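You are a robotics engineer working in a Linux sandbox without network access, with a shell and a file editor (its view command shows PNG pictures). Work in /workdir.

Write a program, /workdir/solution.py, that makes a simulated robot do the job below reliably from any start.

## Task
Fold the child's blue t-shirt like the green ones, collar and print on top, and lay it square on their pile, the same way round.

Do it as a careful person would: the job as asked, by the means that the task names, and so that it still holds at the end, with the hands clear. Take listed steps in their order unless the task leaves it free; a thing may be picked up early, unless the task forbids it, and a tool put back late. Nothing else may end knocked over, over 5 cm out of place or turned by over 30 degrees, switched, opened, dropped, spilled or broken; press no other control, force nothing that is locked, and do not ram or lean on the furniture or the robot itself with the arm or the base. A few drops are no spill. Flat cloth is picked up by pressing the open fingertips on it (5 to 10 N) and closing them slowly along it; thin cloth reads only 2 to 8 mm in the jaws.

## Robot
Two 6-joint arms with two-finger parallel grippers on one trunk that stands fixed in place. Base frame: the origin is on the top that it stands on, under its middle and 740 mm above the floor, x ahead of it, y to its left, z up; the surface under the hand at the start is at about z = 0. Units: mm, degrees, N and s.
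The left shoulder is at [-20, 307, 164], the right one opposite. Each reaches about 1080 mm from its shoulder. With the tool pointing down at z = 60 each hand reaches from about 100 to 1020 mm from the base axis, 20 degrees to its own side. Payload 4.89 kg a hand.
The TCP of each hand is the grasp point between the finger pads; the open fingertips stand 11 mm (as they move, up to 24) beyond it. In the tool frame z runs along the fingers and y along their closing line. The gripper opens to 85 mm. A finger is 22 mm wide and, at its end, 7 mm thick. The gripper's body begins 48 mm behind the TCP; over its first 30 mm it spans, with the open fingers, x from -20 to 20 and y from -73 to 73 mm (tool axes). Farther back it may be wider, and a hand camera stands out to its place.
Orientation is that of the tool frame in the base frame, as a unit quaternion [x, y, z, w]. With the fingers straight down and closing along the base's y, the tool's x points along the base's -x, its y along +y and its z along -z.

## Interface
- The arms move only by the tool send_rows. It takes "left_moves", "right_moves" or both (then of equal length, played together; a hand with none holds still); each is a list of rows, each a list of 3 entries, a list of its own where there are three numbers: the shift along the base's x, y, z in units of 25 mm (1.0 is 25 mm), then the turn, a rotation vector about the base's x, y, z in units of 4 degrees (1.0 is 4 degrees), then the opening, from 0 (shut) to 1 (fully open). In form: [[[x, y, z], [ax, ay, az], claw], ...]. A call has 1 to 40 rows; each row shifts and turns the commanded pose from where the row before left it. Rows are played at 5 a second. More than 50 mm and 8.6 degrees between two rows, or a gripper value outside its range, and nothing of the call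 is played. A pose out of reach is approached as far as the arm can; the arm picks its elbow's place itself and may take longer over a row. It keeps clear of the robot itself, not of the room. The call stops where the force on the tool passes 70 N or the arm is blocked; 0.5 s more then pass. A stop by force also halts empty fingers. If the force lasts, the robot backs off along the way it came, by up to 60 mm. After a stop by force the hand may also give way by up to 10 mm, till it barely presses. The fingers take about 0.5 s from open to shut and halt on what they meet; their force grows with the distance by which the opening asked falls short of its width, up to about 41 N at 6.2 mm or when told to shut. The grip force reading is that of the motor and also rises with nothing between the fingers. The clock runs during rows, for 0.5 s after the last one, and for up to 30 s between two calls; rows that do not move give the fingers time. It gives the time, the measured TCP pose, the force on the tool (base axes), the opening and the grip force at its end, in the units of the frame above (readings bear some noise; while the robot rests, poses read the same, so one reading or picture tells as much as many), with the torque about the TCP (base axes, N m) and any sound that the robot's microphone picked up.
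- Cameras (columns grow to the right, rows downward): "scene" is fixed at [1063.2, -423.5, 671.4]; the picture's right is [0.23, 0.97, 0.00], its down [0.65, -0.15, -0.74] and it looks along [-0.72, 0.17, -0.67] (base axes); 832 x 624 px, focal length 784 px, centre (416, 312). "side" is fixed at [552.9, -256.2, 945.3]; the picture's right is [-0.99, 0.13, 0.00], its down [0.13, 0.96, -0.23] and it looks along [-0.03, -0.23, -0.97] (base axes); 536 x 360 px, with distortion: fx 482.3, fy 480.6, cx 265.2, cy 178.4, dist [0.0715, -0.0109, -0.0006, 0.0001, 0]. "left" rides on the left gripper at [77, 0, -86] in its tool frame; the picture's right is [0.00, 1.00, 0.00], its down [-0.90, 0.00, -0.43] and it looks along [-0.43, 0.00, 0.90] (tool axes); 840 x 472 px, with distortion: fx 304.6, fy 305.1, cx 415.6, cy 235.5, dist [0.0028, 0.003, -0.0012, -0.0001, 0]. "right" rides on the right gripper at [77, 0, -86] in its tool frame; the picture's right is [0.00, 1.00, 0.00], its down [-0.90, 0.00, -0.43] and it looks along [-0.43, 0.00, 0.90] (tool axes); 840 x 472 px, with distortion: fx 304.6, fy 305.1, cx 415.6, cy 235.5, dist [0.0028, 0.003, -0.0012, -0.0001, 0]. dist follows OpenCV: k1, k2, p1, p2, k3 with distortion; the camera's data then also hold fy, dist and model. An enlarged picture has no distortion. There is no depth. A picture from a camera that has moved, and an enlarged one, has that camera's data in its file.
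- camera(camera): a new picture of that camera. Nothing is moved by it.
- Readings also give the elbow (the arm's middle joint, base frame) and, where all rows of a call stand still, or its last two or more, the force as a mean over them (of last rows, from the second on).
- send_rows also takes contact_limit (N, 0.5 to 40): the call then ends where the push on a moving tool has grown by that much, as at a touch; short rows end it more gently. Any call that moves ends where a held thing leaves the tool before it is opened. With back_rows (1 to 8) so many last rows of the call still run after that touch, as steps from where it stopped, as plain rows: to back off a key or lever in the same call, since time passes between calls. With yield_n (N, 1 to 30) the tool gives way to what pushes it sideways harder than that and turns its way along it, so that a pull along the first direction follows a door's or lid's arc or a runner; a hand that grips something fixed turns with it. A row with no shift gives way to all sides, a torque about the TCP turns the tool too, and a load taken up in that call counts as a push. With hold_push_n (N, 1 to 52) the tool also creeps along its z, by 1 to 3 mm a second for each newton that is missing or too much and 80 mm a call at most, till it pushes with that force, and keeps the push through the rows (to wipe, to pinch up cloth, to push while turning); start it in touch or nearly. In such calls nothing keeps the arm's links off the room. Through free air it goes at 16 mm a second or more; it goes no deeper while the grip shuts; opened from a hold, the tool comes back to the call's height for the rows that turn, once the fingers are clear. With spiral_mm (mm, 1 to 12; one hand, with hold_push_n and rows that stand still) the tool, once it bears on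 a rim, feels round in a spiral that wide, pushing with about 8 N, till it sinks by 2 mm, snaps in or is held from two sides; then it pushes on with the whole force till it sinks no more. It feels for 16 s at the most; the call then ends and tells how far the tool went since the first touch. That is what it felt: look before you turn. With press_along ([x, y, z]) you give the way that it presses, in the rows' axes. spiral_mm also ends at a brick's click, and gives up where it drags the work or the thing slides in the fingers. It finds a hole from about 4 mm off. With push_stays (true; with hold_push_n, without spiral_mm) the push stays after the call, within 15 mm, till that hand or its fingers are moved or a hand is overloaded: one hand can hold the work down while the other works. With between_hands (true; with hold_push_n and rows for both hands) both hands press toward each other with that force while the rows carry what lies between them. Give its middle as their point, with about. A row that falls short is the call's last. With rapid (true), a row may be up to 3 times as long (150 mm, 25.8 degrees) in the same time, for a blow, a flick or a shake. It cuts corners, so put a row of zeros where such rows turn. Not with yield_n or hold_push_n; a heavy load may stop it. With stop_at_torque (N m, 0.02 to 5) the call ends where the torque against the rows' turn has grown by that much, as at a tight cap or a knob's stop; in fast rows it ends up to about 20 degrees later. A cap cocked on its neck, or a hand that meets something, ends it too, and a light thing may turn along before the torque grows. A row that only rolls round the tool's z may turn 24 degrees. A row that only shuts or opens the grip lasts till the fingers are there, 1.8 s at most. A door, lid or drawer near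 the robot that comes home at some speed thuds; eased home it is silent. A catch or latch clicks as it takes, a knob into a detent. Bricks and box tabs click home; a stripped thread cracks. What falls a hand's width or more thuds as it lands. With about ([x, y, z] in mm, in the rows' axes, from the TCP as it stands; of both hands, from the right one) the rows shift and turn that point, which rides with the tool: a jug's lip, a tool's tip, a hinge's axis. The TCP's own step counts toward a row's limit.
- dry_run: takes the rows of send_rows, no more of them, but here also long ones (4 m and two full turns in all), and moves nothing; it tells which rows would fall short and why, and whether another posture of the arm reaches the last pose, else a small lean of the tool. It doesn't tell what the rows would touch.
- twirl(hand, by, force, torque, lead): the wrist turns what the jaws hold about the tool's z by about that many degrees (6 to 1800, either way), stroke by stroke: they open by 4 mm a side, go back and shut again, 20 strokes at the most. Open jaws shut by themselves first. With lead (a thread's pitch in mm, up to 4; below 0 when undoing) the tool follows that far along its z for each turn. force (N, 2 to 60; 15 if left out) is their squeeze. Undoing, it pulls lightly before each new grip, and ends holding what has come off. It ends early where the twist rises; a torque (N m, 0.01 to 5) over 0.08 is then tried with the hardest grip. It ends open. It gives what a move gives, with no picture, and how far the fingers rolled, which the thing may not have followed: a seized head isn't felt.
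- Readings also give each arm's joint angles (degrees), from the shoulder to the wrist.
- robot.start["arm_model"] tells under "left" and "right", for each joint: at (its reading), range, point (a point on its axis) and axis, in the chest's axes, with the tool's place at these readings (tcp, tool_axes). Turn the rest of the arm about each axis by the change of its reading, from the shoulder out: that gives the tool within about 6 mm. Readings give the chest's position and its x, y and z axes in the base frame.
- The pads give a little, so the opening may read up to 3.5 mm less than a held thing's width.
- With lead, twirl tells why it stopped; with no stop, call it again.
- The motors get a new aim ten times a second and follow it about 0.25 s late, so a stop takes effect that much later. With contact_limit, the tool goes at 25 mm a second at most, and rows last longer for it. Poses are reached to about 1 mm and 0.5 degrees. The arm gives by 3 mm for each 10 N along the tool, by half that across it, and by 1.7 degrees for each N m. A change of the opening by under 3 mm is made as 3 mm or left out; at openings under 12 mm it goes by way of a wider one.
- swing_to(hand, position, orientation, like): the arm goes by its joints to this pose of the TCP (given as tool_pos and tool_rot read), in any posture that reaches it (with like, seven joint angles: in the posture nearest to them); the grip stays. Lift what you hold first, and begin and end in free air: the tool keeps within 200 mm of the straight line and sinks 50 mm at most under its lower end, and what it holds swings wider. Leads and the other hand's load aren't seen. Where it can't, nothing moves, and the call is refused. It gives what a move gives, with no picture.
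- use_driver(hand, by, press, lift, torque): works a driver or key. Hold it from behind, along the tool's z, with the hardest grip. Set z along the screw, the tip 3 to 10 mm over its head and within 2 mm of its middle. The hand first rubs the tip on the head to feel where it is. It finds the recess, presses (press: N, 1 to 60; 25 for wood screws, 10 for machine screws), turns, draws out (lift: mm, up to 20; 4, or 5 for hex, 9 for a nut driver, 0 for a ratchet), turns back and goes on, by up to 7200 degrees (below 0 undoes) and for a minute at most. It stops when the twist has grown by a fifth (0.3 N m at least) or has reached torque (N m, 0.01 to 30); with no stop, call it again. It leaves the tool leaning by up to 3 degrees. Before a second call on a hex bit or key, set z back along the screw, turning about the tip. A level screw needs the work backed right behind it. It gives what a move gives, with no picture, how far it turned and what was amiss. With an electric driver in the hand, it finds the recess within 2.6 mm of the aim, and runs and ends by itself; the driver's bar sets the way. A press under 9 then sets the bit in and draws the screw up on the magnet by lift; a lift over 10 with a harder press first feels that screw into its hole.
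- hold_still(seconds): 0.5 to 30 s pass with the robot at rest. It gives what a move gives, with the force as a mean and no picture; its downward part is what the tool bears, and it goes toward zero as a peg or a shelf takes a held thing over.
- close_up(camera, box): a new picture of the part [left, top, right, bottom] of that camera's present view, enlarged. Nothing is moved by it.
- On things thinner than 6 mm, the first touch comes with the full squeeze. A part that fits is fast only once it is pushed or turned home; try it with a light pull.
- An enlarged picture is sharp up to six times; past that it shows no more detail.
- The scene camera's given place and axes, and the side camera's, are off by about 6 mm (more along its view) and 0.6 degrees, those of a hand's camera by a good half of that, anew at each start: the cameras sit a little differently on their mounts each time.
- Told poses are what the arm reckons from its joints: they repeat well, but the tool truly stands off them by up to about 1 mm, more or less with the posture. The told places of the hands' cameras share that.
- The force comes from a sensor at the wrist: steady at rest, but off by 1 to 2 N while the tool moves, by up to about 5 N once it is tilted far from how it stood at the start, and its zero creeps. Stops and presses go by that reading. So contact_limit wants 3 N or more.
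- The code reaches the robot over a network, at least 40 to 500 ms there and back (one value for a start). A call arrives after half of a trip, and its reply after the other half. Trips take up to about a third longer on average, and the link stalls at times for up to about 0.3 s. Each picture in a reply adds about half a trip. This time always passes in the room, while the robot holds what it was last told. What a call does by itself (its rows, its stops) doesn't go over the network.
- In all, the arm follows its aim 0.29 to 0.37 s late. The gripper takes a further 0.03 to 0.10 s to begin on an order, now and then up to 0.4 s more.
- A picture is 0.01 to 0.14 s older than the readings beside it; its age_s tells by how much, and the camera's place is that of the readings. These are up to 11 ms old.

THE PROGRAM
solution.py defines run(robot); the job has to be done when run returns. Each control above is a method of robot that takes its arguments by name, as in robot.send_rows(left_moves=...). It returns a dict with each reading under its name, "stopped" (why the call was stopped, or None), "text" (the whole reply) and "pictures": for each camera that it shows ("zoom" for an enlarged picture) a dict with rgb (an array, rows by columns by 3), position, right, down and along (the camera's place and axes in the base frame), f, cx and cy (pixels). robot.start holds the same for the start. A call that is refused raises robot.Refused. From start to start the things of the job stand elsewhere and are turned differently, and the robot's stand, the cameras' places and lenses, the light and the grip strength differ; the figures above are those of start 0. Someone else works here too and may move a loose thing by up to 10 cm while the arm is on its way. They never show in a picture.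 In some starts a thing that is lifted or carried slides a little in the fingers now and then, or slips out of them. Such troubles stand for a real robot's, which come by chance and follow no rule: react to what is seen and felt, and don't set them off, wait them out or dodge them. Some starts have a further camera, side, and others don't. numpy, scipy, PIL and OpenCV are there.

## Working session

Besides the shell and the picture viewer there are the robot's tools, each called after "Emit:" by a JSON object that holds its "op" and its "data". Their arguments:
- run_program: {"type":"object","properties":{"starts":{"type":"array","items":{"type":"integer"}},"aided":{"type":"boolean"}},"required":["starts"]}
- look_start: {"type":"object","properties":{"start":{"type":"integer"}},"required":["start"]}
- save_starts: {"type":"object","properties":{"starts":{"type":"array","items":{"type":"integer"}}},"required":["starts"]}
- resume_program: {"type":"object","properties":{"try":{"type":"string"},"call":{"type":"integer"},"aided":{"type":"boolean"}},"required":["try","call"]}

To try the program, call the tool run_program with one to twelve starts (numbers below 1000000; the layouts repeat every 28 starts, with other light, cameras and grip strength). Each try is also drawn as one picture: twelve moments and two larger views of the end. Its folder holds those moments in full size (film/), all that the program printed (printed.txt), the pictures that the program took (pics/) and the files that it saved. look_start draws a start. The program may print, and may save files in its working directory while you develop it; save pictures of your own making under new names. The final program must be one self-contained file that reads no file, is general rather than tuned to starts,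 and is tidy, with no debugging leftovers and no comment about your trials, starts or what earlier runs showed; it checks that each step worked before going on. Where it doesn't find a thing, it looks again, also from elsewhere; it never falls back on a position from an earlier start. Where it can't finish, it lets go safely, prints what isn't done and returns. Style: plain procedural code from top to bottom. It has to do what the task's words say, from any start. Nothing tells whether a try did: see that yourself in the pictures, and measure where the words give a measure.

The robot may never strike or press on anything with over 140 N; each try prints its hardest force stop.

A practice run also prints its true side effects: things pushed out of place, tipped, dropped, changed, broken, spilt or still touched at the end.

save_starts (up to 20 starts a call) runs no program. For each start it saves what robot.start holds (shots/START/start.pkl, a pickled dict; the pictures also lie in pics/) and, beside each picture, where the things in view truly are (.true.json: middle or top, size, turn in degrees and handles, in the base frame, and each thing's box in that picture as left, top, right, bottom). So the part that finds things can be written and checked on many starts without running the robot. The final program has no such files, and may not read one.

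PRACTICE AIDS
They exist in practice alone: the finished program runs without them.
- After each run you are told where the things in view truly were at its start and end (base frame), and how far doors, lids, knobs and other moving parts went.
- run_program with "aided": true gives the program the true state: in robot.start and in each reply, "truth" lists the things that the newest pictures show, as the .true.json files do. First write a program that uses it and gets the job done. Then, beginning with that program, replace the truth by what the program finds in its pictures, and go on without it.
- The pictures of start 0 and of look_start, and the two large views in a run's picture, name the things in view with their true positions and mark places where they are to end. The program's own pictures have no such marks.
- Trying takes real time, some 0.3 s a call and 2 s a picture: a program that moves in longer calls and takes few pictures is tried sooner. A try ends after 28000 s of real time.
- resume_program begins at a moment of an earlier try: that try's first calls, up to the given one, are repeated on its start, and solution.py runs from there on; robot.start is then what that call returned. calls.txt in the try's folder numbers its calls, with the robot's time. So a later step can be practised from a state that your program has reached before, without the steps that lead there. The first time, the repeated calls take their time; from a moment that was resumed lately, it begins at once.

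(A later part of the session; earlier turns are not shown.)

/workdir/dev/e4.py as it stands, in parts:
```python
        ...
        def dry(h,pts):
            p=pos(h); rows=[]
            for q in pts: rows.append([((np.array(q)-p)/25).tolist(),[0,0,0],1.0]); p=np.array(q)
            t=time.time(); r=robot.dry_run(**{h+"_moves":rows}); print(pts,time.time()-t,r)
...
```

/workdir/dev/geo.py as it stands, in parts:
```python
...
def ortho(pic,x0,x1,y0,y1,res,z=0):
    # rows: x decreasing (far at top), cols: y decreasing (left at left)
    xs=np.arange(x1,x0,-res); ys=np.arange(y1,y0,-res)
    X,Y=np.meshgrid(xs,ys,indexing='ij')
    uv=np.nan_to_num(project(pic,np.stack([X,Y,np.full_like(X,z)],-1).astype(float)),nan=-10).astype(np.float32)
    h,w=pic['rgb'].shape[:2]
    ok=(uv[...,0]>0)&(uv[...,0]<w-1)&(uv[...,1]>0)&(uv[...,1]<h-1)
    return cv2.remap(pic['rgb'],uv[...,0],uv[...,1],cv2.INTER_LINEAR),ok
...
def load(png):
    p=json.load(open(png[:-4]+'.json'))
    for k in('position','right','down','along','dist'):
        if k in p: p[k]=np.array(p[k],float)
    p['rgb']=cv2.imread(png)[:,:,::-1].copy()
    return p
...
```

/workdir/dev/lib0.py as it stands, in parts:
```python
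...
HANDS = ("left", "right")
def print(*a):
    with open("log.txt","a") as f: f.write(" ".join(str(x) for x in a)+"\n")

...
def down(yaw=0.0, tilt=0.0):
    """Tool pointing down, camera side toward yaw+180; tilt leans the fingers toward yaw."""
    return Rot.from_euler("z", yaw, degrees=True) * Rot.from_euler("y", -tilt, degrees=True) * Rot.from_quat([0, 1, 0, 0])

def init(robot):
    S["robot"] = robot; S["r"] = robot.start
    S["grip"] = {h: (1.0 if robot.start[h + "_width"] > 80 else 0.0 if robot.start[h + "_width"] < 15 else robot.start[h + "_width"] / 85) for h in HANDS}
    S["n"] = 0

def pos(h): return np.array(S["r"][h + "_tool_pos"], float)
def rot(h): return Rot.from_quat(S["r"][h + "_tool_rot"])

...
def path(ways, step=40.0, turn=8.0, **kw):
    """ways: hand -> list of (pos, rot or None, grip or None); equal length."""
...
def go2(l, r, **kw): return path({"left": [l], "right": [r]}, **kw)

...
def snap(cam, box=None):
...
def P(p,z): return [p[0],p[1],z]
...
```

View /workdir/tmp/m.jpg

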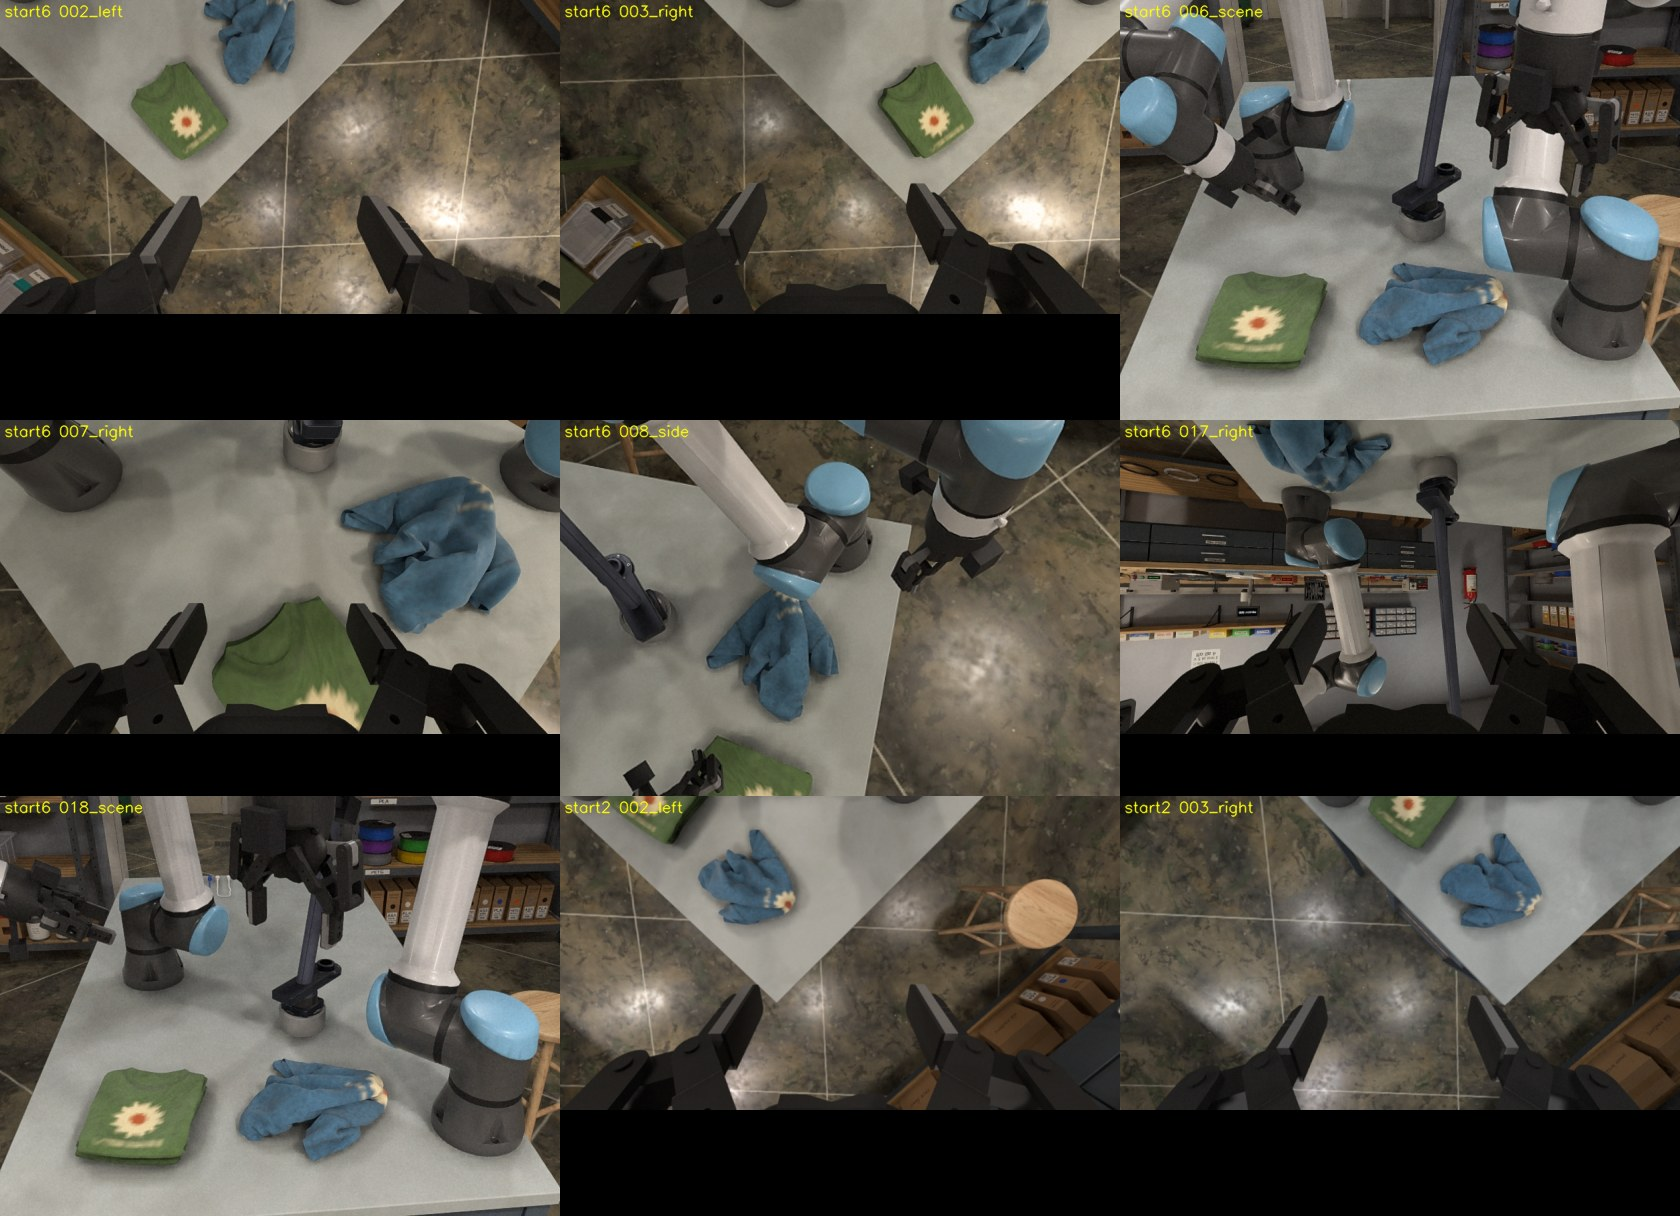

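```bash
cd /workdir; ls -l --time-style=full-iso runs/006_start*/printed.txt | awk '{print $7,$9}' | sort; cat > dev/e5.py <<'E'
def run(robot):
    init(robot)
    go2(([430,200,480],down(0,-20)),([430,-200,480],down(0,-20)),step=48)
    snap("left"); snap("right")
    go2(([350,200,450],down(0,-25)),([350,-200,450],down(0,-25)),step=48)
    snap("left"); snap("right")
    rng=np.random.default_rng(int(robot.start["left_tool_pos"][0]*10))
    data=[]
    def rows(h,ways,g):
        p,R=pos(h),rot(h); out=[]
        for q,Q in ways:
            out.append([((np.array(q)-p)/25).tolist(),(np.degrees((Q*R.inv()).as_rotvec())/4).tolist(),g]); p,R=np.array(q),Q
        return out
    for mode in (0,1):
        go2(([450,450,300],down(0)),([450,-450,300],down(0)),step=48)
        for i in range(150):
            ways={}
            if mode==0:
                h=HANDS[i%2]; s=1 if h=="left" else -1
                z=rng.choice([26,26,26,100,250,450]); yaw=s*rng.uniform(-170,130); tilt=0
                a=np.array([450,s*rng.uniform(-100,400),z]); b=np.array([rng.uniform(-20,100),s*rng.uniform(-80,380),z])
                ways[h]=[(a,yaw),(b,yaw)]
            else:
                c=np.array([rng.uniform(250,650),rng.uniform(-330,330)]); z=rng.choice([26,26,200,450])
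                th=np.radians(rng.uniform(-20,200)); u=np.array([np.cos(th),np.sin(th)])
                v=np.array([np.cos(np.clip(th,0.9,2.2)),np.sin(np.clip(th,0.9,2.2))])
                for h,s in (("left",1),("right",-1)):
                    yaw=s*rng.uniform(-150,110)
                    ways[h]=[(np.array(P(c+s*u*170,z)),yaw),(np.array(P(c+s*u*20,z)),yaw)]
            g=float(rng.choice([0.4,1.0]))
            # fine steps on the last leg
            W={h:[(w[0][0]+(w[1][0]-w[0][0])*k/30,down(w[0][1])) for k in range(31)] for h,w in ways.items()}
            try: r=robot.dry_run(**{h+"_moves":rows(h,w,g) for h,w in W.items()})
            except robot.Refused as e: print("refused",e); continue
            data.append((mode,g,ways,r["text"]))
    pickle.dump(data,open("dry.pkl","wb"))
E
cat dev/lib0.py dev/e5.py > solution.py
```

```text
18:10:35.465305927 runs/006_start21/printed.txt
18:10:36.492702436 runs/006_start5/printed.txt
18:10:37.817476897 runs/006_start12/printed.txt
18:10:38.094395416 runs/006_start6/printed.txt
18:10:38.333531710 runs/006_start9/printed.txt
18:10:38.704075895 runs/006_start15/printed.txt
18:11:19.776445129 runs/006_start18/printed.txt
18:11:22.092887103 runs/006_start20/printed.txt
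18:11:26.648534027 runs/006_start16/printed.txt
18:11:27.189382908 runs/006_start27/printed.txt
18:11:27.709784449 runs/006_start23/printed.txt
18:11:29.776800593 runs/006_start2/printed.txt
```

Emit:
{"op": "run_program", "data": {"starts": [2,7,14,15,16,25]}}

```text
start 2: the program ran to its end; ended at 32 s after 308 calls; force stops 0; side effects: none; picture: runs/007_start2/film.png
truly, at the start (base frame, mm): blue t-shirt middle [356.0, 7.0, 21.0], its own corners (two of the hem, then the upper outer ends) [[320.0, -14.0, 3.0], [325.0, -37.0, 2.0], [428.0, -57.0, 1.0], [219.0, 4.0, 2.0]], the middle of its top edge [324.0, 44.0, 1.0], 28% lying open
truly, at the end (base frame, mm): blue t-shirt middle [356.0, 7.0, 21.0], its own corners (two of the hem, then the upper outer ends) [[320.0, -14.0, 3.0], [325.0, -37.0, 2.0], [428.0, -57.0, 1.0], [219.0, 4.0, 2.0]], the middle of its top edge [324.0, 44.0, 1.0], 28% lying open

start 7: the program ran to its end; ended at 31 s after 308 calls; force stops 0; side effects: none; picture: runs/007_start7/film.png
truly, at the start (base frame, mm): blue t-shirt middle [674.0, -366.0, 21.0], its own corners (two of the hem, then the upper outer ends) [[648.0, -399.0, 3.0], [661.0, -419.0, 2.0], [764.0, -400.0, 1.0], [547.0, -420.0, 2.0]], the middle of its top edge [630.0, -344.0, 1.0], 29% lying open; folded green t-shirt middle [434.0, -579.0, 31.0], turned 69.0 degrees; folded green t-shirt middle [424.0, -578.0, 10.0], turned 66.0 degrees
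truly, at the end (base frame, mm): blue t-shirt middle [674.0, -366.0, 21.0], its own corners (two of the hem, then the upper outer ends) [[648.0, -399.0, 3.0], [661.0, -419.0, 2.0], [764.0, -400.0, 1.0], [547.0, -420.0, 2.0]], the middle of its top edge [630.0, -344.0, 1.0], 29% lying open; folded green t-shirt middle [434.0, -579.0, 31.0], turned 69.0 degrees; folded green t-shirt middle [424.0, -578.0, 10.0], turned 66.0 degrees

start 14: the program ran to its end; ended at 92 s after 308 calls; force stops 0; side effects: none; picture: runs/007_start14/film.png
truly, at the start (base frame, mm): blue t-shirt middle [698.0, -389.0, 21.0], its own corners (two of the hem, then the upper outer ends) [[671.0, -421.0, 3.0], [684.0, -442.0, 2.0], [788.0, -425.0, 1.0], [570.0, -439.0, 2.0]], the middle of its top edge [655.0, -365.0, 1.0], 28% lying open; folded green t-shirt middle [415.0, -653.0, 31.0], turned 48.0 degrees; folded green t-shirt middle [403.0, -649.0, 10.0], turned 46.0 degrees
truly, at the end (base frame, mm): blue t-shirt middle [698.0, -389.0, 21.0], its own corners (two of the hem, then the upper outer ends) [[671.0, -421.0, 3.0], [684.0, -442.0, 2.0], [788.0, -425.0, 1.0], [570.0, -439.0, 2.0]], the middle of its top edge [655.0, -365.0, 1.0], 28% lying open; folded green t-shirt middle [415.0, -653.0, 31.0], turned 48.0 degrees; folded green t-shirt middle [403.0, -649.0, 10.0], turned 46.0 degrees

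start 15: the program ran to its end; ended at 32 s after 308 calls; force stops 0; side effects: none; picture: runs/007_start15/film.png
truly, at the start (base frame, mm): blue t-shirt middle [218.0, 187.0, 21.0], its own corners (two of the hem, then the upper outer ends) [[237.0, 150.0, 3.0], [261.0, 153.0, 2.0], [287.0, 254.0, 1.0], [212.0, 49.0, 2.0]], the middle of its top edge [179.0, 157.0, 1.0], 29% lying open; folded green t-shirt middle [366.0, -17.0, 31.0], turned 162.0 degrees; folded green t-shirt middle [365.0, -25.0, 10.0], turned 159.0 degrees
truly, at the end (base frame, mm): blue t-shirt middle [218.0, 187.0, 21.0], its own corners (two of the hem, then the upper outer ends) [[237.0, 150.0, 3.0], [261.0, 153.0, 2.0], [287.0, 254.0, 1.0], [212.0, 49.0, 2.0]], the middle of its top edge [179.0, 157.0, 1.0], 29% lying open

start 16: the program ran to its end; ended at 59 s after 308 calls; force stops 0; side effects: none; picture: runs/007_start16/film.png
truly, at the start (base frame, mm): blue t-shirt middle [264.0, 314.0, 21.0], its own corners (two of the hem, then the upper outer ends) [[306.0, 313.0, 3.0], [314.0, 336.0, 2.0], [237.0, 406.0, 1.0], [383.0, 244.0, 2.0]], the middle of its top edge [273.0, 265.0, 1.0], 28% lying open; folded green t-shirt middle [517.0, 275.0, 31.0], turned 166.0 degrees; folded green t-shirt middle [517.0, 265.0, 10.0], turned 164.0 degrees
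truly, at the end (base frame, mm): blue t-shirt middle [264.0, 314.0, 21.0], its own corners (two of the hem, then the upper outer ends) [[306.0, 313.0, 3.0], [314.0, 336.0, 2.0], [237.0, 406.0, 1.0], [383.0, 244.0, 2.0]], the middle of its top edge [273.0, 265.0, 1.0], 28% lying open; folded green t-shirt middle [517.0, 275.0, 31.0], turned 166.0 degrees; folded green t-shirt middle [517.0, 265.0, 10.0], turned 164.0 degrees

start 25: the program ran to its end; ended at 22 s after 308 calls; force stops 0; side effects: none; picture: runs/007_start25/film.png
truly, at the start (base frame, mm): blue t-shirt middle [172.0, 190.0, 21.0], its own corners (two of the hem, then the upper outer ends) [[180.0, 149.0, 3.0], [205.0, 146.0, 2.0], [256.0, 238.0, 1.0], [132.0, 58.0, 2.0]], the middle of its top edge [127.0, 170.0, 1.0], 29% lying open; folded green t-shirt middle [453.0, -33.0, 31.0], turned 134.0 degrees; folded green t-shirt middle [448.0, -42.0, 10.0], turned 131.0 degrees
truly, at the end (base frame, mm): blue t-shirt middle [172.0, 190.0, 21.0], its own corners (two of the hem, then the upper outer ends) [[180.0, 149.0, 3.0], [205.0, 146.0, 2.0], [256.0, 238.0, 1.0], [132.0, 58.0, 2.0]], the middle of its top edge [127.0, 170.0, 1.0], 29% lying open
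```

```bash
cd /workdir; cat > dev/kin.py <<'E'
import numpy as np
SIDE={"left":1,"right":-1}
def capsules(side,p,yaw,width,par=None):
    """Tool straight down. p (...,3), yaw deg (...), returns A,B (...,n,3), R (n), ok, wrist angle."""
    p=np.array(p,float)*[1,side,1]; yaw=np.radians(np.asarray(yaw,float))*side
    yaw=np.broadcast_to(yaw,p.shape[:-1])
    base=np.array([60.,420,164]); up=np.array([0,0,1.])
    d=p-base; r=np.hypot(d[...,0],d[...,1])
    head=np.arctan2(d[...,1],d[...,0])+np.arcsin(np.clip(134/r,0,1))
    f=np.stack([np.cos(head),np.sin(head),0*head],-1); s=np.stack([np.sin(head),-np.cos(head),0*head],-1)
    a=np.sqrt(np.maximum(r*r-134**2,0))-100; b=d[...,2]+242
    D=np.hypot(a,b)
    ok=(D>125)&(D<805)&(r>140)
    e=np.arctan2(b,a)+np.arccos(np.clip((425**2+D*D-392**2)/(2*425*D),-1,1))
    E=base+f*(425*np.cos(e))[...,None]+up*(425*np.sin(e))[...,None]
    W=base+f*a[...,None]+up*b[...,None]
    O=base+0*f
    x=-np.stack([np.cos(yaw),np.sin(yaw),0*yaw],-1); y=np.stack([-np.sin(yaw),np.cos(yaw),0*yaw],-1)
    hw=np.asarray(width/2+18.)[...,None]
    C=[(O-up*164,O+up*20,65),(O+s*38,O+s*158,60),(O+s*138,E+s*138,50),(E+s*27,E+s*147,55),(E+s*7,W+s*7,38),
       (W-s*13,W+s*127,40),(W+s*134-f*20,W+s*134+f*100,40),(p+up*262,p+up*100,42),
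       (p+up*65-y*hw,p+up*65+y*hw,20),(p-up*5-y*(hw-16),p-up*5+y*(hw-16),13),(p+up*92+x*80,p+up*110+x*60,22)]
    A=np.stack([c[0] for c in C],-2)*[1,side,1]; B=np.stack([c[1] for c in C],-2)*[1,side,1]
    return A,B,np.array([c[2] for c in C],float),ok,np.degrees(yaw-head)
def segdist(A,B,C,D):
    u,v,w=B-A,D-C,A-C
    a,b,c,d,e=[(m*n).sum(-1) for m,n in((u,u),(u,v),(v,v),(u,w),(v,w))]
    s=np.clip((b*e-c*d)/(a*c-b*b+1e-6),0,1)
    t=np.clip((b*s+e)/c,0,1); s=np.clip((b*t-d)/a,0,1)
    return np.linalg.norm(w+u*s[...,None]-v*t[...,None],axis=-1)
def gaps(X,Y):
    return segdist(X[0][...,:,None,:],X[1][...,:,None,:],Y[0][...,None,:,:],Y[1][...,None,:,:])-X[2][:,None]-Y[2][None,:]
E
cat > dev/fitk.py <<'E'
import pickle,glob,re,sys,collections; sys.path.insert(0,'dev')
from kin import *
MAST=(np.array([[0,0,0.],[0,0,0]]),np.array([[0,0,60.],[0,0,1000]]),np.array([40,20.]))
res=collections.defaultdict(list); why=collections.Counter(); ex={}
for f in glob.glob('runs/007*/dry.pkl'):
    for mode,g,ways,text in pickle.load(open(f,'rb')):
        m=re.findall(r'(left|right) hand would fall short: row ([\d, ]+).*?\(row (\d+): ([^;]*);',text)
        if not m: why['none']+=1; ex['none']=text; continue
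        h,_,row,w=min(m,key=lambda x:int(x[2])); row=int(row); why[(mode,w,row==1)]+=1; ex[(mode,w)]=text
        if row==1: continue
        k=(row-1.5)/30
        X={hh:capsules(SIDE[hh],ww[0][0]+(ww[1][0]-ww[0][0])*k,ww[0][1],85*g) for hh,ww in ways.items()}
        if mode==0:
            G=gaps(X[h],X[h])[5:,:3]; M=gaps(X[h],MAST)[2:]
            i=np.unravel_index(G.argmin(),G.shape); j=np.unravel_index(M.argmin(),M.shape)
            p=ways[h][0][0]+(ways[h][1][0]-ways[h][0][0])*k
            if G.min()<M.min(): res[(w,'self',int(i[0]+5),int(i[1]))].append(G.min())
            else: res[(w,'mast',int(j[0]+2),int(j[1]),int(p[2]))].append(M.min())
        else:
            G=gaps(X['left'],X['right']); i=np.unravel_index(G.argmin(),G.shape)
            res[(w,'both',)+tuple(sorted(map(int,i)))].append(G.min())
print(why)
for k in sorted(res,key=str): print(k,len(res[k]),np.percentile(res[k],[0,25,50,75,100]).round())
for k in ex: print(k,ex[k][:300])
E
python3 dev/fitk.py
```

```text
Counter({'none': 849, (0, "the arm would meet the robot's body", False): 460, (1, 'the arm would meet the other arm', False): 199, (1, 'joint 3 at its end (1 is at the shoulder)', True): 84, (1, "the arm would meet the robot's body", True): 57, (0, 'joint 6 at its end (1 is at the shoulder)', False): 44, (1, 'the arm would meet the other arm', True): 35, (0, "the arm can't take that pose from this posture", False): 33, (1, 'joint 3 at its end (1 is at the shoulder)', False): 30, (1, 'joint 6 at its end (1 is at the shoulder)', True): 3, (0, 'the arm would meet the other arm', False): 3, (1, "the arm would meet the robot's body", False): 2, (0, 'joint 6 at its end (1 is at the shoulder)', True): 1})
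("the arm can't take that pose from this posture", 'mast', 2, 1, 450) 10 [111. 139. 149. 156. 168.]
("the arm can't take that pose from this posture", 'mast', 3, 1, 450) 3 [40. 62. 85. 86. 86.]
("the arm can't take that pose from this posture", 'self', 9, 1) 2 [8. 8. 8. 8. 8.]
("the arm can't take that pose from this posture", 'self', 9, 2) 18 [149. 165. 168. 171. 177.]
("the arm would meet the robot's body", 'both', 1, 7) 2 [53. 54. 56. 58. 60.]
("the arm would meet the robot's body", 'mast', 10, 1, 100) 13 [-36. -26. -22. -15.  -9.]
("the arm would meet the robot's body", 'mast', 10, 1, 26) 36 [-21. -14. -10.  -4.   9.]
("the arm would meet the robot's body", 'mast', 3, 1, 450) 3 [37. 46. 55. 67. 78.]
("the arm would meet the robot's body", 'mast', 6, 1, 100) 9 [-36. -20. -13.  -7.   4.]
("the arm would meet the robot's body", 'mast', 6, 1, 250) 4 [-57. -44. -39. -36. -36.]
("the arm would meet the robot's body", 'mast', 6, 1, 26) 9 [-18. -16.   0.   7.  10.]
("the arm would meet the robot's body", 'mast', 7, 1, 100) 6 [-18. -15.  -8.  -1.   1.]
("the arm would meet the robot's body", 'mast', 7, 1, 250) 1 [-60. -60. -60. -60. -60.]
("the arm would meet the robot's body", 'mast', 7, 1, 26) 7 [ 1.  2.  8.  9. 11.]
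("the arm would meet the robot's body", 'mast', 7, 1, 450) 1 [-60. -60. -60. -60. -60.]
("the arm would meet the robot's body", 'mast', 8, 0, 26) 81 [-5.  3.  8. 16. 26.]
("the arm would meet the robot's body", 'mast', 8, 1, 100) 9 [-17. -13.  -9.   5.  13.]
("the arm would meet the robot's body", 'mast', 8, 1, 250) 4 [-40. -35. -29. -21. -13.]
("the arm would meet the robot's body", 'mast', 9, 0, 26) 1 [7. 7. 7. 7. 7.]
("the arm would meet the robot's body", 'self', 10, 1) 22 [ 3.  9. 15. 18. 43.]
("the arm would meet the robot's body", 'self', 6, 2) 198 [23. 28. 31. 33. 38.]
("the arm would meet the robot's body", 'self', 8, 1) 32 [10. 19. 24. 35. 56.]
("the arm would meet the robot's body", 'self', 9, 1) 24 [ 8. 17. 23. 31. 40.]
('joint 3 at its end (1 is at the shoulder)', 'both', 3, 3) 1 [79. 79. 79. 79. 79.]
('joint 3 at its end (1 is at the shoulder)', 'both', 6, 7) 18 [-58. -39.  11.  98. 224.]
('joint 3 at its end (1 is at the shoulder)', 'both', 7, 10) 4 [-43. -31.   8.  52.  82.]
('joint 3 at its end (1 is at the shoulder)', 'both', 7, 8) 1 [59. 59. 59. 59. 59.]
('joint 3 at its end (1 is at the shoulder)', 'both', 8, 10) 3 [ 39.  85. 131. 141. 150.]
('joint 3 at its end (1 is at the shoulder)', 'both', 8, 8) 3 [-28. -14.  -0.  17.  34.]
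('joint 6 at its end (1 is at the shoulder)', 'mast', 2, 1, 450) 1 [124. 124. 124. 124. 124.]
('joint 6 at its end (1 is at the shoulder)', 'mast', 3, 1, 100) 1 [160. 160. 160. 160. 160.]
('joint 6 at its end (1 is at the shoulder)', 'mast', 3, 1, 250) 1 [154. 154. 154. 154. 154.]
('joint 6 at its end (1 is at the shoulder)', 'mast', 3, 1, 26) 1 [136. 136. 136. 136. 136.]
('joint 6 at its end (1 is at the shoulder)', 'mast', 6, 1, 250) 2 [14. 16. 17. 18. 20.]
('joint 6 at its end (1 is at the shoulder)', 'mast', 6, 1, 26) 4 [ 10.  39.  70.  96. 109.]
('joint 6 at its end (1 is at the shoulder)', 'mast', 7, 1, 450) 1 [3. 3. 3. 3. 3.]
('joint 6 at its end (1 is at the shoulder)', 'mast', 8, 0, 26) 11 [14. 35. 54. 83. 94.]
('joint 6 at its end (1 is at the shoulder)', 'mast', 8, 1, 100) 1 [110. 110. 110. 110. 110.]
('joint 6 at its end (1 is at the shoulder)', 'mast', 8, 1, 250) 2 [31. 43. 55. 67. 79.]
('joint 6 at its end (1 is at the shoulder)', 'mast', 8, 1, 450) 5 [ 36.  70.  77.  96. 121.]
('joint 6 at its end (1 is at the shoulder)', 'self', 5, 0) 1 [74. 74. 74. 74. 74.]
('joint 6 at its end (1 is at the shoulder)', 'self', 6, 2) 8 [ 33.  73. 100. 149. 172.]
('joint 6 at its end (1 is at the shoulder)', 'self', 7, 1) 1 [62. 62. 62. 62. 62.]
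('joint 6 at its end (1 is at the shoulder)', 'self', 9, 1) 3 [ 10.  13.  16.  65. 115.]
('joint 6 at its end (1 is at the shoulder)', 'self', 9, 2) 1 [188. 188. 188. 188. 188.]
('the arm would meet the other arm', 'both', 10, 10) 2 [-20. -17. -14. -11.  -7.]
('the arm would meet the other arm', 'both', 4, 7) 2 [ 6. 10. 15. 20. 24.]
('the arm would meet the other arm', 'both', 6, 7) 70 [-7. -2.  0.  2.  9.]
('the arm would meet the other arm', 'both', 7, 10) 59 [-55. -43. -33. -15.  -3.]
('the arm would meet the other arm', 'both', 7, 7) 6 [1. 1. 1. 1. 1.]
('the arm would meet the other arm', 'both', 7, 8) 17 [-18. -12. -10.  -5.  -0.]
('the arm would meet the other arm', 'both', 8, 10) 4 [-15. -11.  -9.  -8.  -5.]
('the arm would meet the other arm', 'both', 8, 8) 39 [-40. -24. -19.  -9.  -1.]
('the arm would meet the other arm', 'mast', 6, 1, 450) 2 [-14. -10.  -5.  -0.   4.]
('the arm would meet the other arm', 'mast', 8, 1, 450) 1 [-16. -16. -16. -16. -16.]
(0, "the arm would meet the robot's body") right hand would fall short: row 24, 25, 26, 27, 28, 29, 30, 31 (row 24: the arm would meet the robot's body; short by 11.0 mm and 0.0 degrees; no clear posture reaches the last pose from here; it does with the tool turned by [7.0, -13.0, 0.0] degrees about the base axes)
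(0, "the arm can't take that pose from this posture") right hand would fall short: row 26, 27, 28, 29, 30, 31 (row 26: the arm can't take that pose from this posture; short by 9.0 mm and 0.0 degrees; no clear posture reaches the last pose from here; it does with the tool turned by [-7.0, -29.0, 0.0] degrees about the base axes)
none every row is in reach
(0, 'joint 6 at its end (1 is at the shoulder)') right hand would fall short: row 26, 27, 28, 29, 30, 31 (row 26: joint 6 at its end (1 is at the shoulder); short by 9.0 mm and 0.0 degrees; no clear posture reaches the last pose from here; it does with the tool turned by [-9.0, -12.0, 0.0] degrees about the base axes)
(1, 'the arm would meet the other arm') left hand would fall short: row 27 (row 27: the arm would meet the other arm; short by 3.0 mm and 0.0 degrees; another posture of the arm reaches the last pose)
(1, 'joint 3 at its end (1 is at the shoulder)') right hand would fall short: row 1, 2, 3, 4, 5, 6, 7, 8, 9, 10, 11, 12, 13, 14, 15, 16, 17, 18, 19, 20, 21, 22, 23, 24, 25, 26, 27, 28, 29, 30, 31 (row 1: joint 3 at its end (1 is at the shoulder); short by 138.0 mm and 11.0 degrees; no clear posture reaches the last pose from here; it does with the
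(1, "the arm would meet the robot's body") left hand would fall short: row 1, 2, 3, 4, 5, 6, 7, 8, 9, 10 (row 1: the arm would meet the robot's body; short by 38.0 mm and 13.0 degrees; another posture of the arm reaches the last pose)
(1, 'joint 6 at its end (1 is at the shoulder)') right hand would fall short: row 1, 2 (row 1: joint 6 at its end (1 is at the shoulder); short by 7.0 mm and 3.0 degrees; another posture of the arm reaches the last pose)
(0, 'the arm would meet the other arm') left hand would fall short: row 28, 29, 30, 31 (row 28: the arm would meet the other arm; short by 11.0 mm and 0.0 degrees; no clear posture reaches the last pose from here; it does with the tool turned by [-9.0, -12.0, 0.0] degrees about the base axes)
```

```bash
cd /workdir; cat > dev/tab0.py <<'E'
import sys,glob,pickle,json; sys.path.insert(0,'dev')
from geo import *
RES=5
def classes(rgb):
    f=cv2.GaussianBlur(rgb.astype(np.float32),(0,0),1.2)+4
    L=np.log(f); g=L.mean(2)
    grad=np.hypot(cv2.Sobel(g,cv2.CV_32F,1,0),cv2.Sobel(g,cv2.CV_32F,0,1))/8
    rough=cv2.blur(grad,(7,7))
    return L,g,rough
def votes(pic):
    L,g,rough=classes(pic['rgb'])
    smooth=(rough<0.012)&(g>np.log(55))
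    smooth[290:]=False
    ch=np.stack([L[...,0]-L[...,1],L[...,2]-L[...,1]],-1)
    neutral=smooth&(np.abs(ch).max(-1)<0.25)
    c0=np.median(ch[neutral],0); g0=np.median(g[neutral])
    ch=ch-c0
    table=(np.abs(ch).max(-1)<0.06)&(g>g0-0.6)&(rough<0.03)
    blue=(ch[...,1]-ch[...,0]>0.35)&(ch[...,1]>0.05); green=(ch[...,0]<-0.15)&(ch[...,1]<-0.25)
    v=np.where(table|blue|green,255,1).astype(np.uint8); v[280:]=128
    im,ok=ortho(dict(pic,rgb=v),-200,1200,-1000,1000,RES)
    return np.where(ok,(im.astype(np.float32)-128)/127,0)
def fit(V):
    xs=np.arange(1200,-200,-RES); ys=np.arange(1000,-1000,-RES); X,Y=np.meshgrid(xs,ys,indexing='ij')
    m=np.abs(V)>0.1; X,Y,v=X[m],Y[m],V[m]; best=None
    for th in np.arange(-10,80,1.0):
        c,s=np.cos(np.radians(th)),np.sin(np.radians(th))
        a=((X*c+Y*s+1600)/RES).astype(int); b=((-X*s+Y*c+1600)/RES).astype(int)
        H=np.bincount(a*640+b,v,640*640).reshape(640,640)
        a0=int((250*c+1600)/RES); b0=int((-250*s+1600)/RES); lo=[a0-20,b0-20]; hi=[a0+20,b0+20]
        for it in range(3):
            for k,cen in((0,a0),(1,b0)):
                pr=H[:,lo[1]:hi[1]].sum(1) if k==0 else H[lo[0]:hi[0]].sum(0)
                pr=pr+0.01
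                hi[k]=cen+1+np.cumsum(pr[cen:]).argmax(); lo[k]=cen-1-np.cumsum(pr[:cen][::-1]).argmax()
        sc=H[lo[0]:hi[0],lo[1]:hi[1]].sum()
        if best is None or sc>best[0]: best=(sc,th,[x*RES-1600 for x in lo],[x*RES-1600 for x in hi])
    return best[1:]
out={}
for n in range(28):
    s=pickle.load(open(f'shots/{n}/start.pkl','rb'))
    pics=[load(f) for f in glob.glob(f'runs/00[67]_start{n}/pics/00[2356]_[lr]*.png')]
    if not pics: continue
    V=np.clip(sum(votes(p) for p in pics),-1,1)
    th,lo,hi=fit(V); out[n]=(float(th),[int(x) for x in lo],[int(x) for x in hi]); print(n,out[n])
pickle.dump(out,open('tmp/tables.pkl','wb'))
E
python3 dev/tab0.py
```

```text
2 (45.0, [-195, -435], [520, 1600])
5 (45.0, [-1600, -510], [530, 325])
6 (45.0, [-1600, -510], [480, 1600])
7 (45.0, [-300, -925], [520, 570])
9 (45.0, [-1600, -515], [530, 330])
12 (45.0, [-1600, -510], [540, 315])
14 (45.0, [-325, -795], [515, 590])
15 (45.0, [-1600, -510], [430, 210])
16 (0.0, [-65, -1600], [1600, 485])
18 (45.0, [-1600, -515], [535, 325])
20 (45.0, [-1600, -515], [535, 330])
21 (45.0, [-1600, -510], [480, 1600])
23 (45.0, [-1600, -510], [435, 185])
25 (45.0, [-1600, -510], [435, 210])
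27 (45.0, [-1600, -510], [535, 320])
```

```bash
cd /workdir; cat > dev/place0.py <<'E'
import sys,glob,pickle,json; sys.path.insert(0,'dev')
from kin import *
import cv2
T=pickle.load(open('tmp/tables.pkl','rb'))
PILE={2:(130,-215,60),5:(452,52,136),6:(405,-20,125),9:(465,-5,112),12:(403,33,118),15:(365,-21,160),18:(511,-5,146),20:(470,-25,138),21:(400,28,126),23:(450,-56,141),25:(450,-38,132),27:(428,-13,120)}
MAST=(np.array([[0,0,0.],[-10,0,60]]),np.array([[0,0,60.],[-120,0,1000]]),np.array([45,20.]))
# reach map
gx=np.arange(-100,800,10.); gy=np.arange(-600,600,10.); X,Y=np.meshgrid(gx,gy,indexing='ij')
def reach(side,z):
    best=np.full(X.shape,-99.)
    for yaw in range(-180,180,30):
        C=capsules(side,np.stack([X,Y,0*X+z],-1),yaw,35)
        c=np.minimum(gaps(C,C)[...,5:,:3].min((-1,-2))-32,gaps(C,MAST)[...,2:,:].min((-1,-2))-12)
        O=(np.array([[60,-420.*side,0]]),np.array([[60,-420.*side,200]]),np.array([70.]))
        c=np.minimum(c,gaps(C,O).min((-1,-2))-10)
        best=np.maximum(best,np.where(C[3],c,-99))
    return best
RM={1:reach(1,26),-1:reach(-1,26)}
def rc(side,p): return RM[side][np.clip(((p[...,0]+105)/10).astype(int),0,len(gx)-1),np.clip(((p[...,1]+605)/10).astype(int),0,len(gy)-1)]
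def pair(a,b): return np.maximum(np.minimum(rc(1,a),rc(-1,b)),np.minimum(rc(1,b),rc(-1,a)))
def poly(pts,step=30):
    out=[]
    for a,b in zip(pts,pts[1:]+pts[:1]):
        a,b=np.array(a,float),np.array(b,float); n=int(np.linalg.norm(b-a)/step)+1
        out+=[a+(b-a)*k/n for k in range(n)]
    return np.array(out)
half=[(157,0),(157,250),(185,255),(190,330),(130,385),(50,425)]
OUT=half+[(-u,v) for u,v in half[::-1]]
def fill(pts):
    g=np.array([(u,v) for u in range(-200,201,25) for v in range(0,430,25)],float)
    c=np.array(pts,np.float32); return np.vstack([poly(pts),[p for p in g if cv2.pointPolygonTest(c,tuple(p),False)>0]])
PANEL=[(95,0),(95,400),(50,425),(-50,425),(-95,400),(-95,0)]
def search(n,mode):
    th,lo,hi=T[n]; px,py,pa=PILE[n]
    cx,cy,an=np.meshgrid(np.arange(60,500,10.),np.arange(-300,301,10.),np.radians(np.arange(0,360,10)),indexing='ij')
    cx,cy,an=cx.ravel(),cy.ravel(),an.ravel()
    def W(pts):
        pts=np.array(pts,float); u,v=pts[:,0],pts[:,1]-212
        return np.stack([cx[:,None]+np.cos(an)[:,None]*v+np.sin(an)[:,None]*u,cy[:,None]+np.sin(an)[:,None]*v-np.cos(an)[:,None]*u],-1)
    def table(p):
        a,b=(p[...,0]+p[...,1])*.7071,(p[...,1]-p[...,0])*.7071
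        return np.minimum(np.minimum(hi[0]-a,b-lo[1]),330-b).min(-1)
    def robot(p): return np.minimum(np.linalg.norm(p,axis=-1)-42,np.hypot(p[...,0]-60,abs(p[...,1])-420)-77).min(-1)
    def pile(p):
        c,s=np.cos(np.radians(pa)),np.sin(np.radians(pa)); d=p-[px,py]
        return np.maximum(abs(d[...,0]*c+d[...,1]*s)-122,abs(-d[...,0]*s+d[...,1]*c)-98).min(-1)
    if mode=='std':
        G=W([(138,20),(-138,20),(165,300),(-165,300),(75,390),(-75,390)])
        R=np.min([pair(G[:,0],G[:,1]),pair(G[:,0],G[:,2]),pair(G[:,1],G[:,3]),pair(G[:,4],G[:,5])],0); shape=OUT
    elif mode=='strip':
        G=W([(95,20),(-95,20),(95,385),(-95,385),(75,390),(-75,390)])
        R=np.min([pair(G[:,0],G[:,1]),pair(G[:,0],G[:,2]),pair(G[:,1],G[:,3]),pair(G[:,4],G[:,5])],0); shape=PANEL
    keep=R>0; cx,cy,an,R,G=cx[keep],cy[keep],an[keep],R[keep],G[keep]
    Pn=W(fill(shape)); t,r,p=table(Pn),robot(Pn),pile(Pn); pp=pile(W(fill(PANEL))); pg=pile(G)
    sc=np.min([t,r,p,R+20],0); i=sc.argmax()
    s=f'{n} {mode} all-clear {sc[i]:.0f} at {cx[i]:.0f},{cy[i]:.0f},{np.degrees(an[i]):.0f}'
    sc=np.min([t,r,pp,pg-20,R+20],0); i=sc.argmax()
    print(s,f'| flaps on pile {sc[i]:.0f} (overlap {p[i]:.0f}) at {cx[i]:.0f},{cy[i]:.0f},{np.degrees(an[i]):.0f}')
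for n in PILE:
    if n==2: continue
    for m in('std','strip'): search(n,m)
im=np.zeros(X.shape+(3,),np.uint8); im[...,0]=(RM[1]>0)*255; im[...,2]=(RM[-1]>0)*255
im=cv2.resize(im[::-1,::-1],None,fx=5,fy=5,interpolation=0)
for x in range(-100,800,100): cv2.line(im,(0,(795-x)//2),(600,(795-x)//2),(0,200,0),1); cv2.putText(im,str(x),(0,(795-x)//2),0,.4,(255,255,255))
for y in range(-500,600,100): cv2.line(im,((595-y)//2,0),((595-y)//2,450),(0,200,0),1); cv2.putText(im,str(y),((595-y)//2,10),0,.4,(255,255,255))
cv2.imwrite('tmp/m.jpg',im)
E
python3 dev/place0.py
```

```text
5 std all-clear 18 at 210,-180,320 | flaps on pile 18 (overlap 39) at 210,-180,320
5 strip all-clear 58 at 100,-180,190 | flaps on pile 58 (overlap 86) at 100,-180,190
6 std all-clear -25 at 80,60,30 | flaps on pile -6 (overlap -50) at 250,-170,300
6 strip all-clear 46 at 70,-180,20 | flaps on pile 46 (overlap 50) at 70,-180,20
9 std all-clear 6 at 220,-150,120 | flaps on pile 17 (overlap -36) at 220,70,90
9 strip all-clear 58 at 100,-180,190 | flaps on pile 58 (overlap 79) at 100,-180,190
12 std all-clear -10 at 240,-180,310 | flaps on pile 8 (overlap -20) at 230,-170,310
12 strip all-clear 52 at 90,-170,20 | flaps on pile 52 (overlap 56) at 90,-170,20
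15 std all-clear -26 at 70,110,40 | flaps on pile -14 (overlap -60) at 220,-170,150
15 strip all-clear 29 at 160,-220,350 | flaps on pile 25 (overlap 42) at 160,-230,350
18 std all-clear 22 at 220,-170,320 | flaps on pile 31 (overlap -22) at 230,90,90
18 strip all-clear 58 at 100,-180,190 | flaps on pile 58 (overlap 90) at 100,180,170
20 std all-clear 10 at 220,200,40 | flaps on pile 21 (overlap -24) at 250,130,220
20 strip all-clear 58 at 100,180,170 | flaps on pile 57 (overlap 60) at 100,180,170
21 std all-clear -11 at 240,-190,310 | flaps on pile 7 (overlap -38) at 220,-140,150
21 strip all-clear 54 at 100,-180,10 | flaps on pile 51 (overlap 51) at 90,-170,20
23 std all-clear -12 at 160,100,300 | flaps on pile 5 (overlap -45) at 200,-40,260
23 strip all-clear 50 at 110,170,350 | flaps on pile 50 (overlap 74) at 110,170,350
25 std all-clear -18 at 190,140,40 | flaps on pile 4 (overlap -44) at 200,-50,260
25 strip all-clear 50 at 110,170,350 | flaps on pile 49 (overlap 49) at 80,-170,20
27 std all-clear -0 at 220,190,210 | flaps on pile 8 (overlap -40) at 250,160,220
27 strip all-clear 52 at 100,-180,10 | flaps on pile 52 (overlap 52) at 100,-180,10/workdir/dev/kin.py:9: RuntimeWarning: divide by zero encountered in divide
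  head=np.arctan2(d[...,1],d[...,0])+np.arcsin(np.clip(134/r,0,1))
```

View /workdir/tmp/m.jpg

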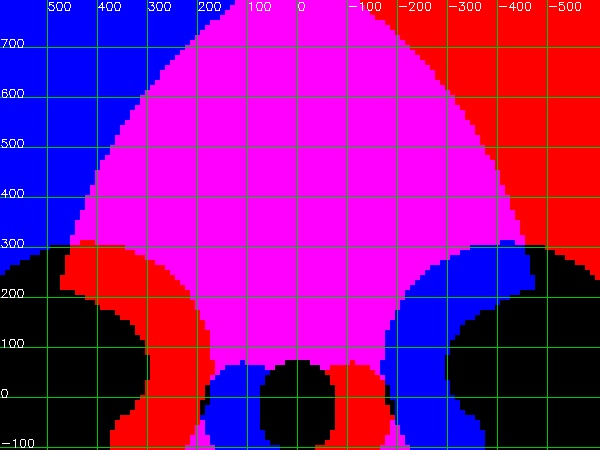

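Emit:
{"op": "save_starts", "data": {"starts": [29,57,85,113,141]}}

```text
shots/29: start.pkl, pics/000_scene.true.json, pics/000_right.true.json, pics/000_left.true.json, pics/000_side.true.json
shots/57: start.pkl, pics/000_scene.true.json, pics/000_right.true.json, pics/000_left.true.json, pics/000_side.true.json
shots/85: start.pkl, pics/000_scene.true.json, pics/000_right.true.json, pics/000_left.true.json, pics/000_side.true.json
shots/113: start.pkl, pics/000_scene.true.json, pics/000_right.true.json, pics/000_left.true.json, pics/000_side.true.json
shots/141: start.pkl, pics/000_scene.true.json, pics/000_right.true.json, pics/000_left.true.json, pics/000_side.true.json
```

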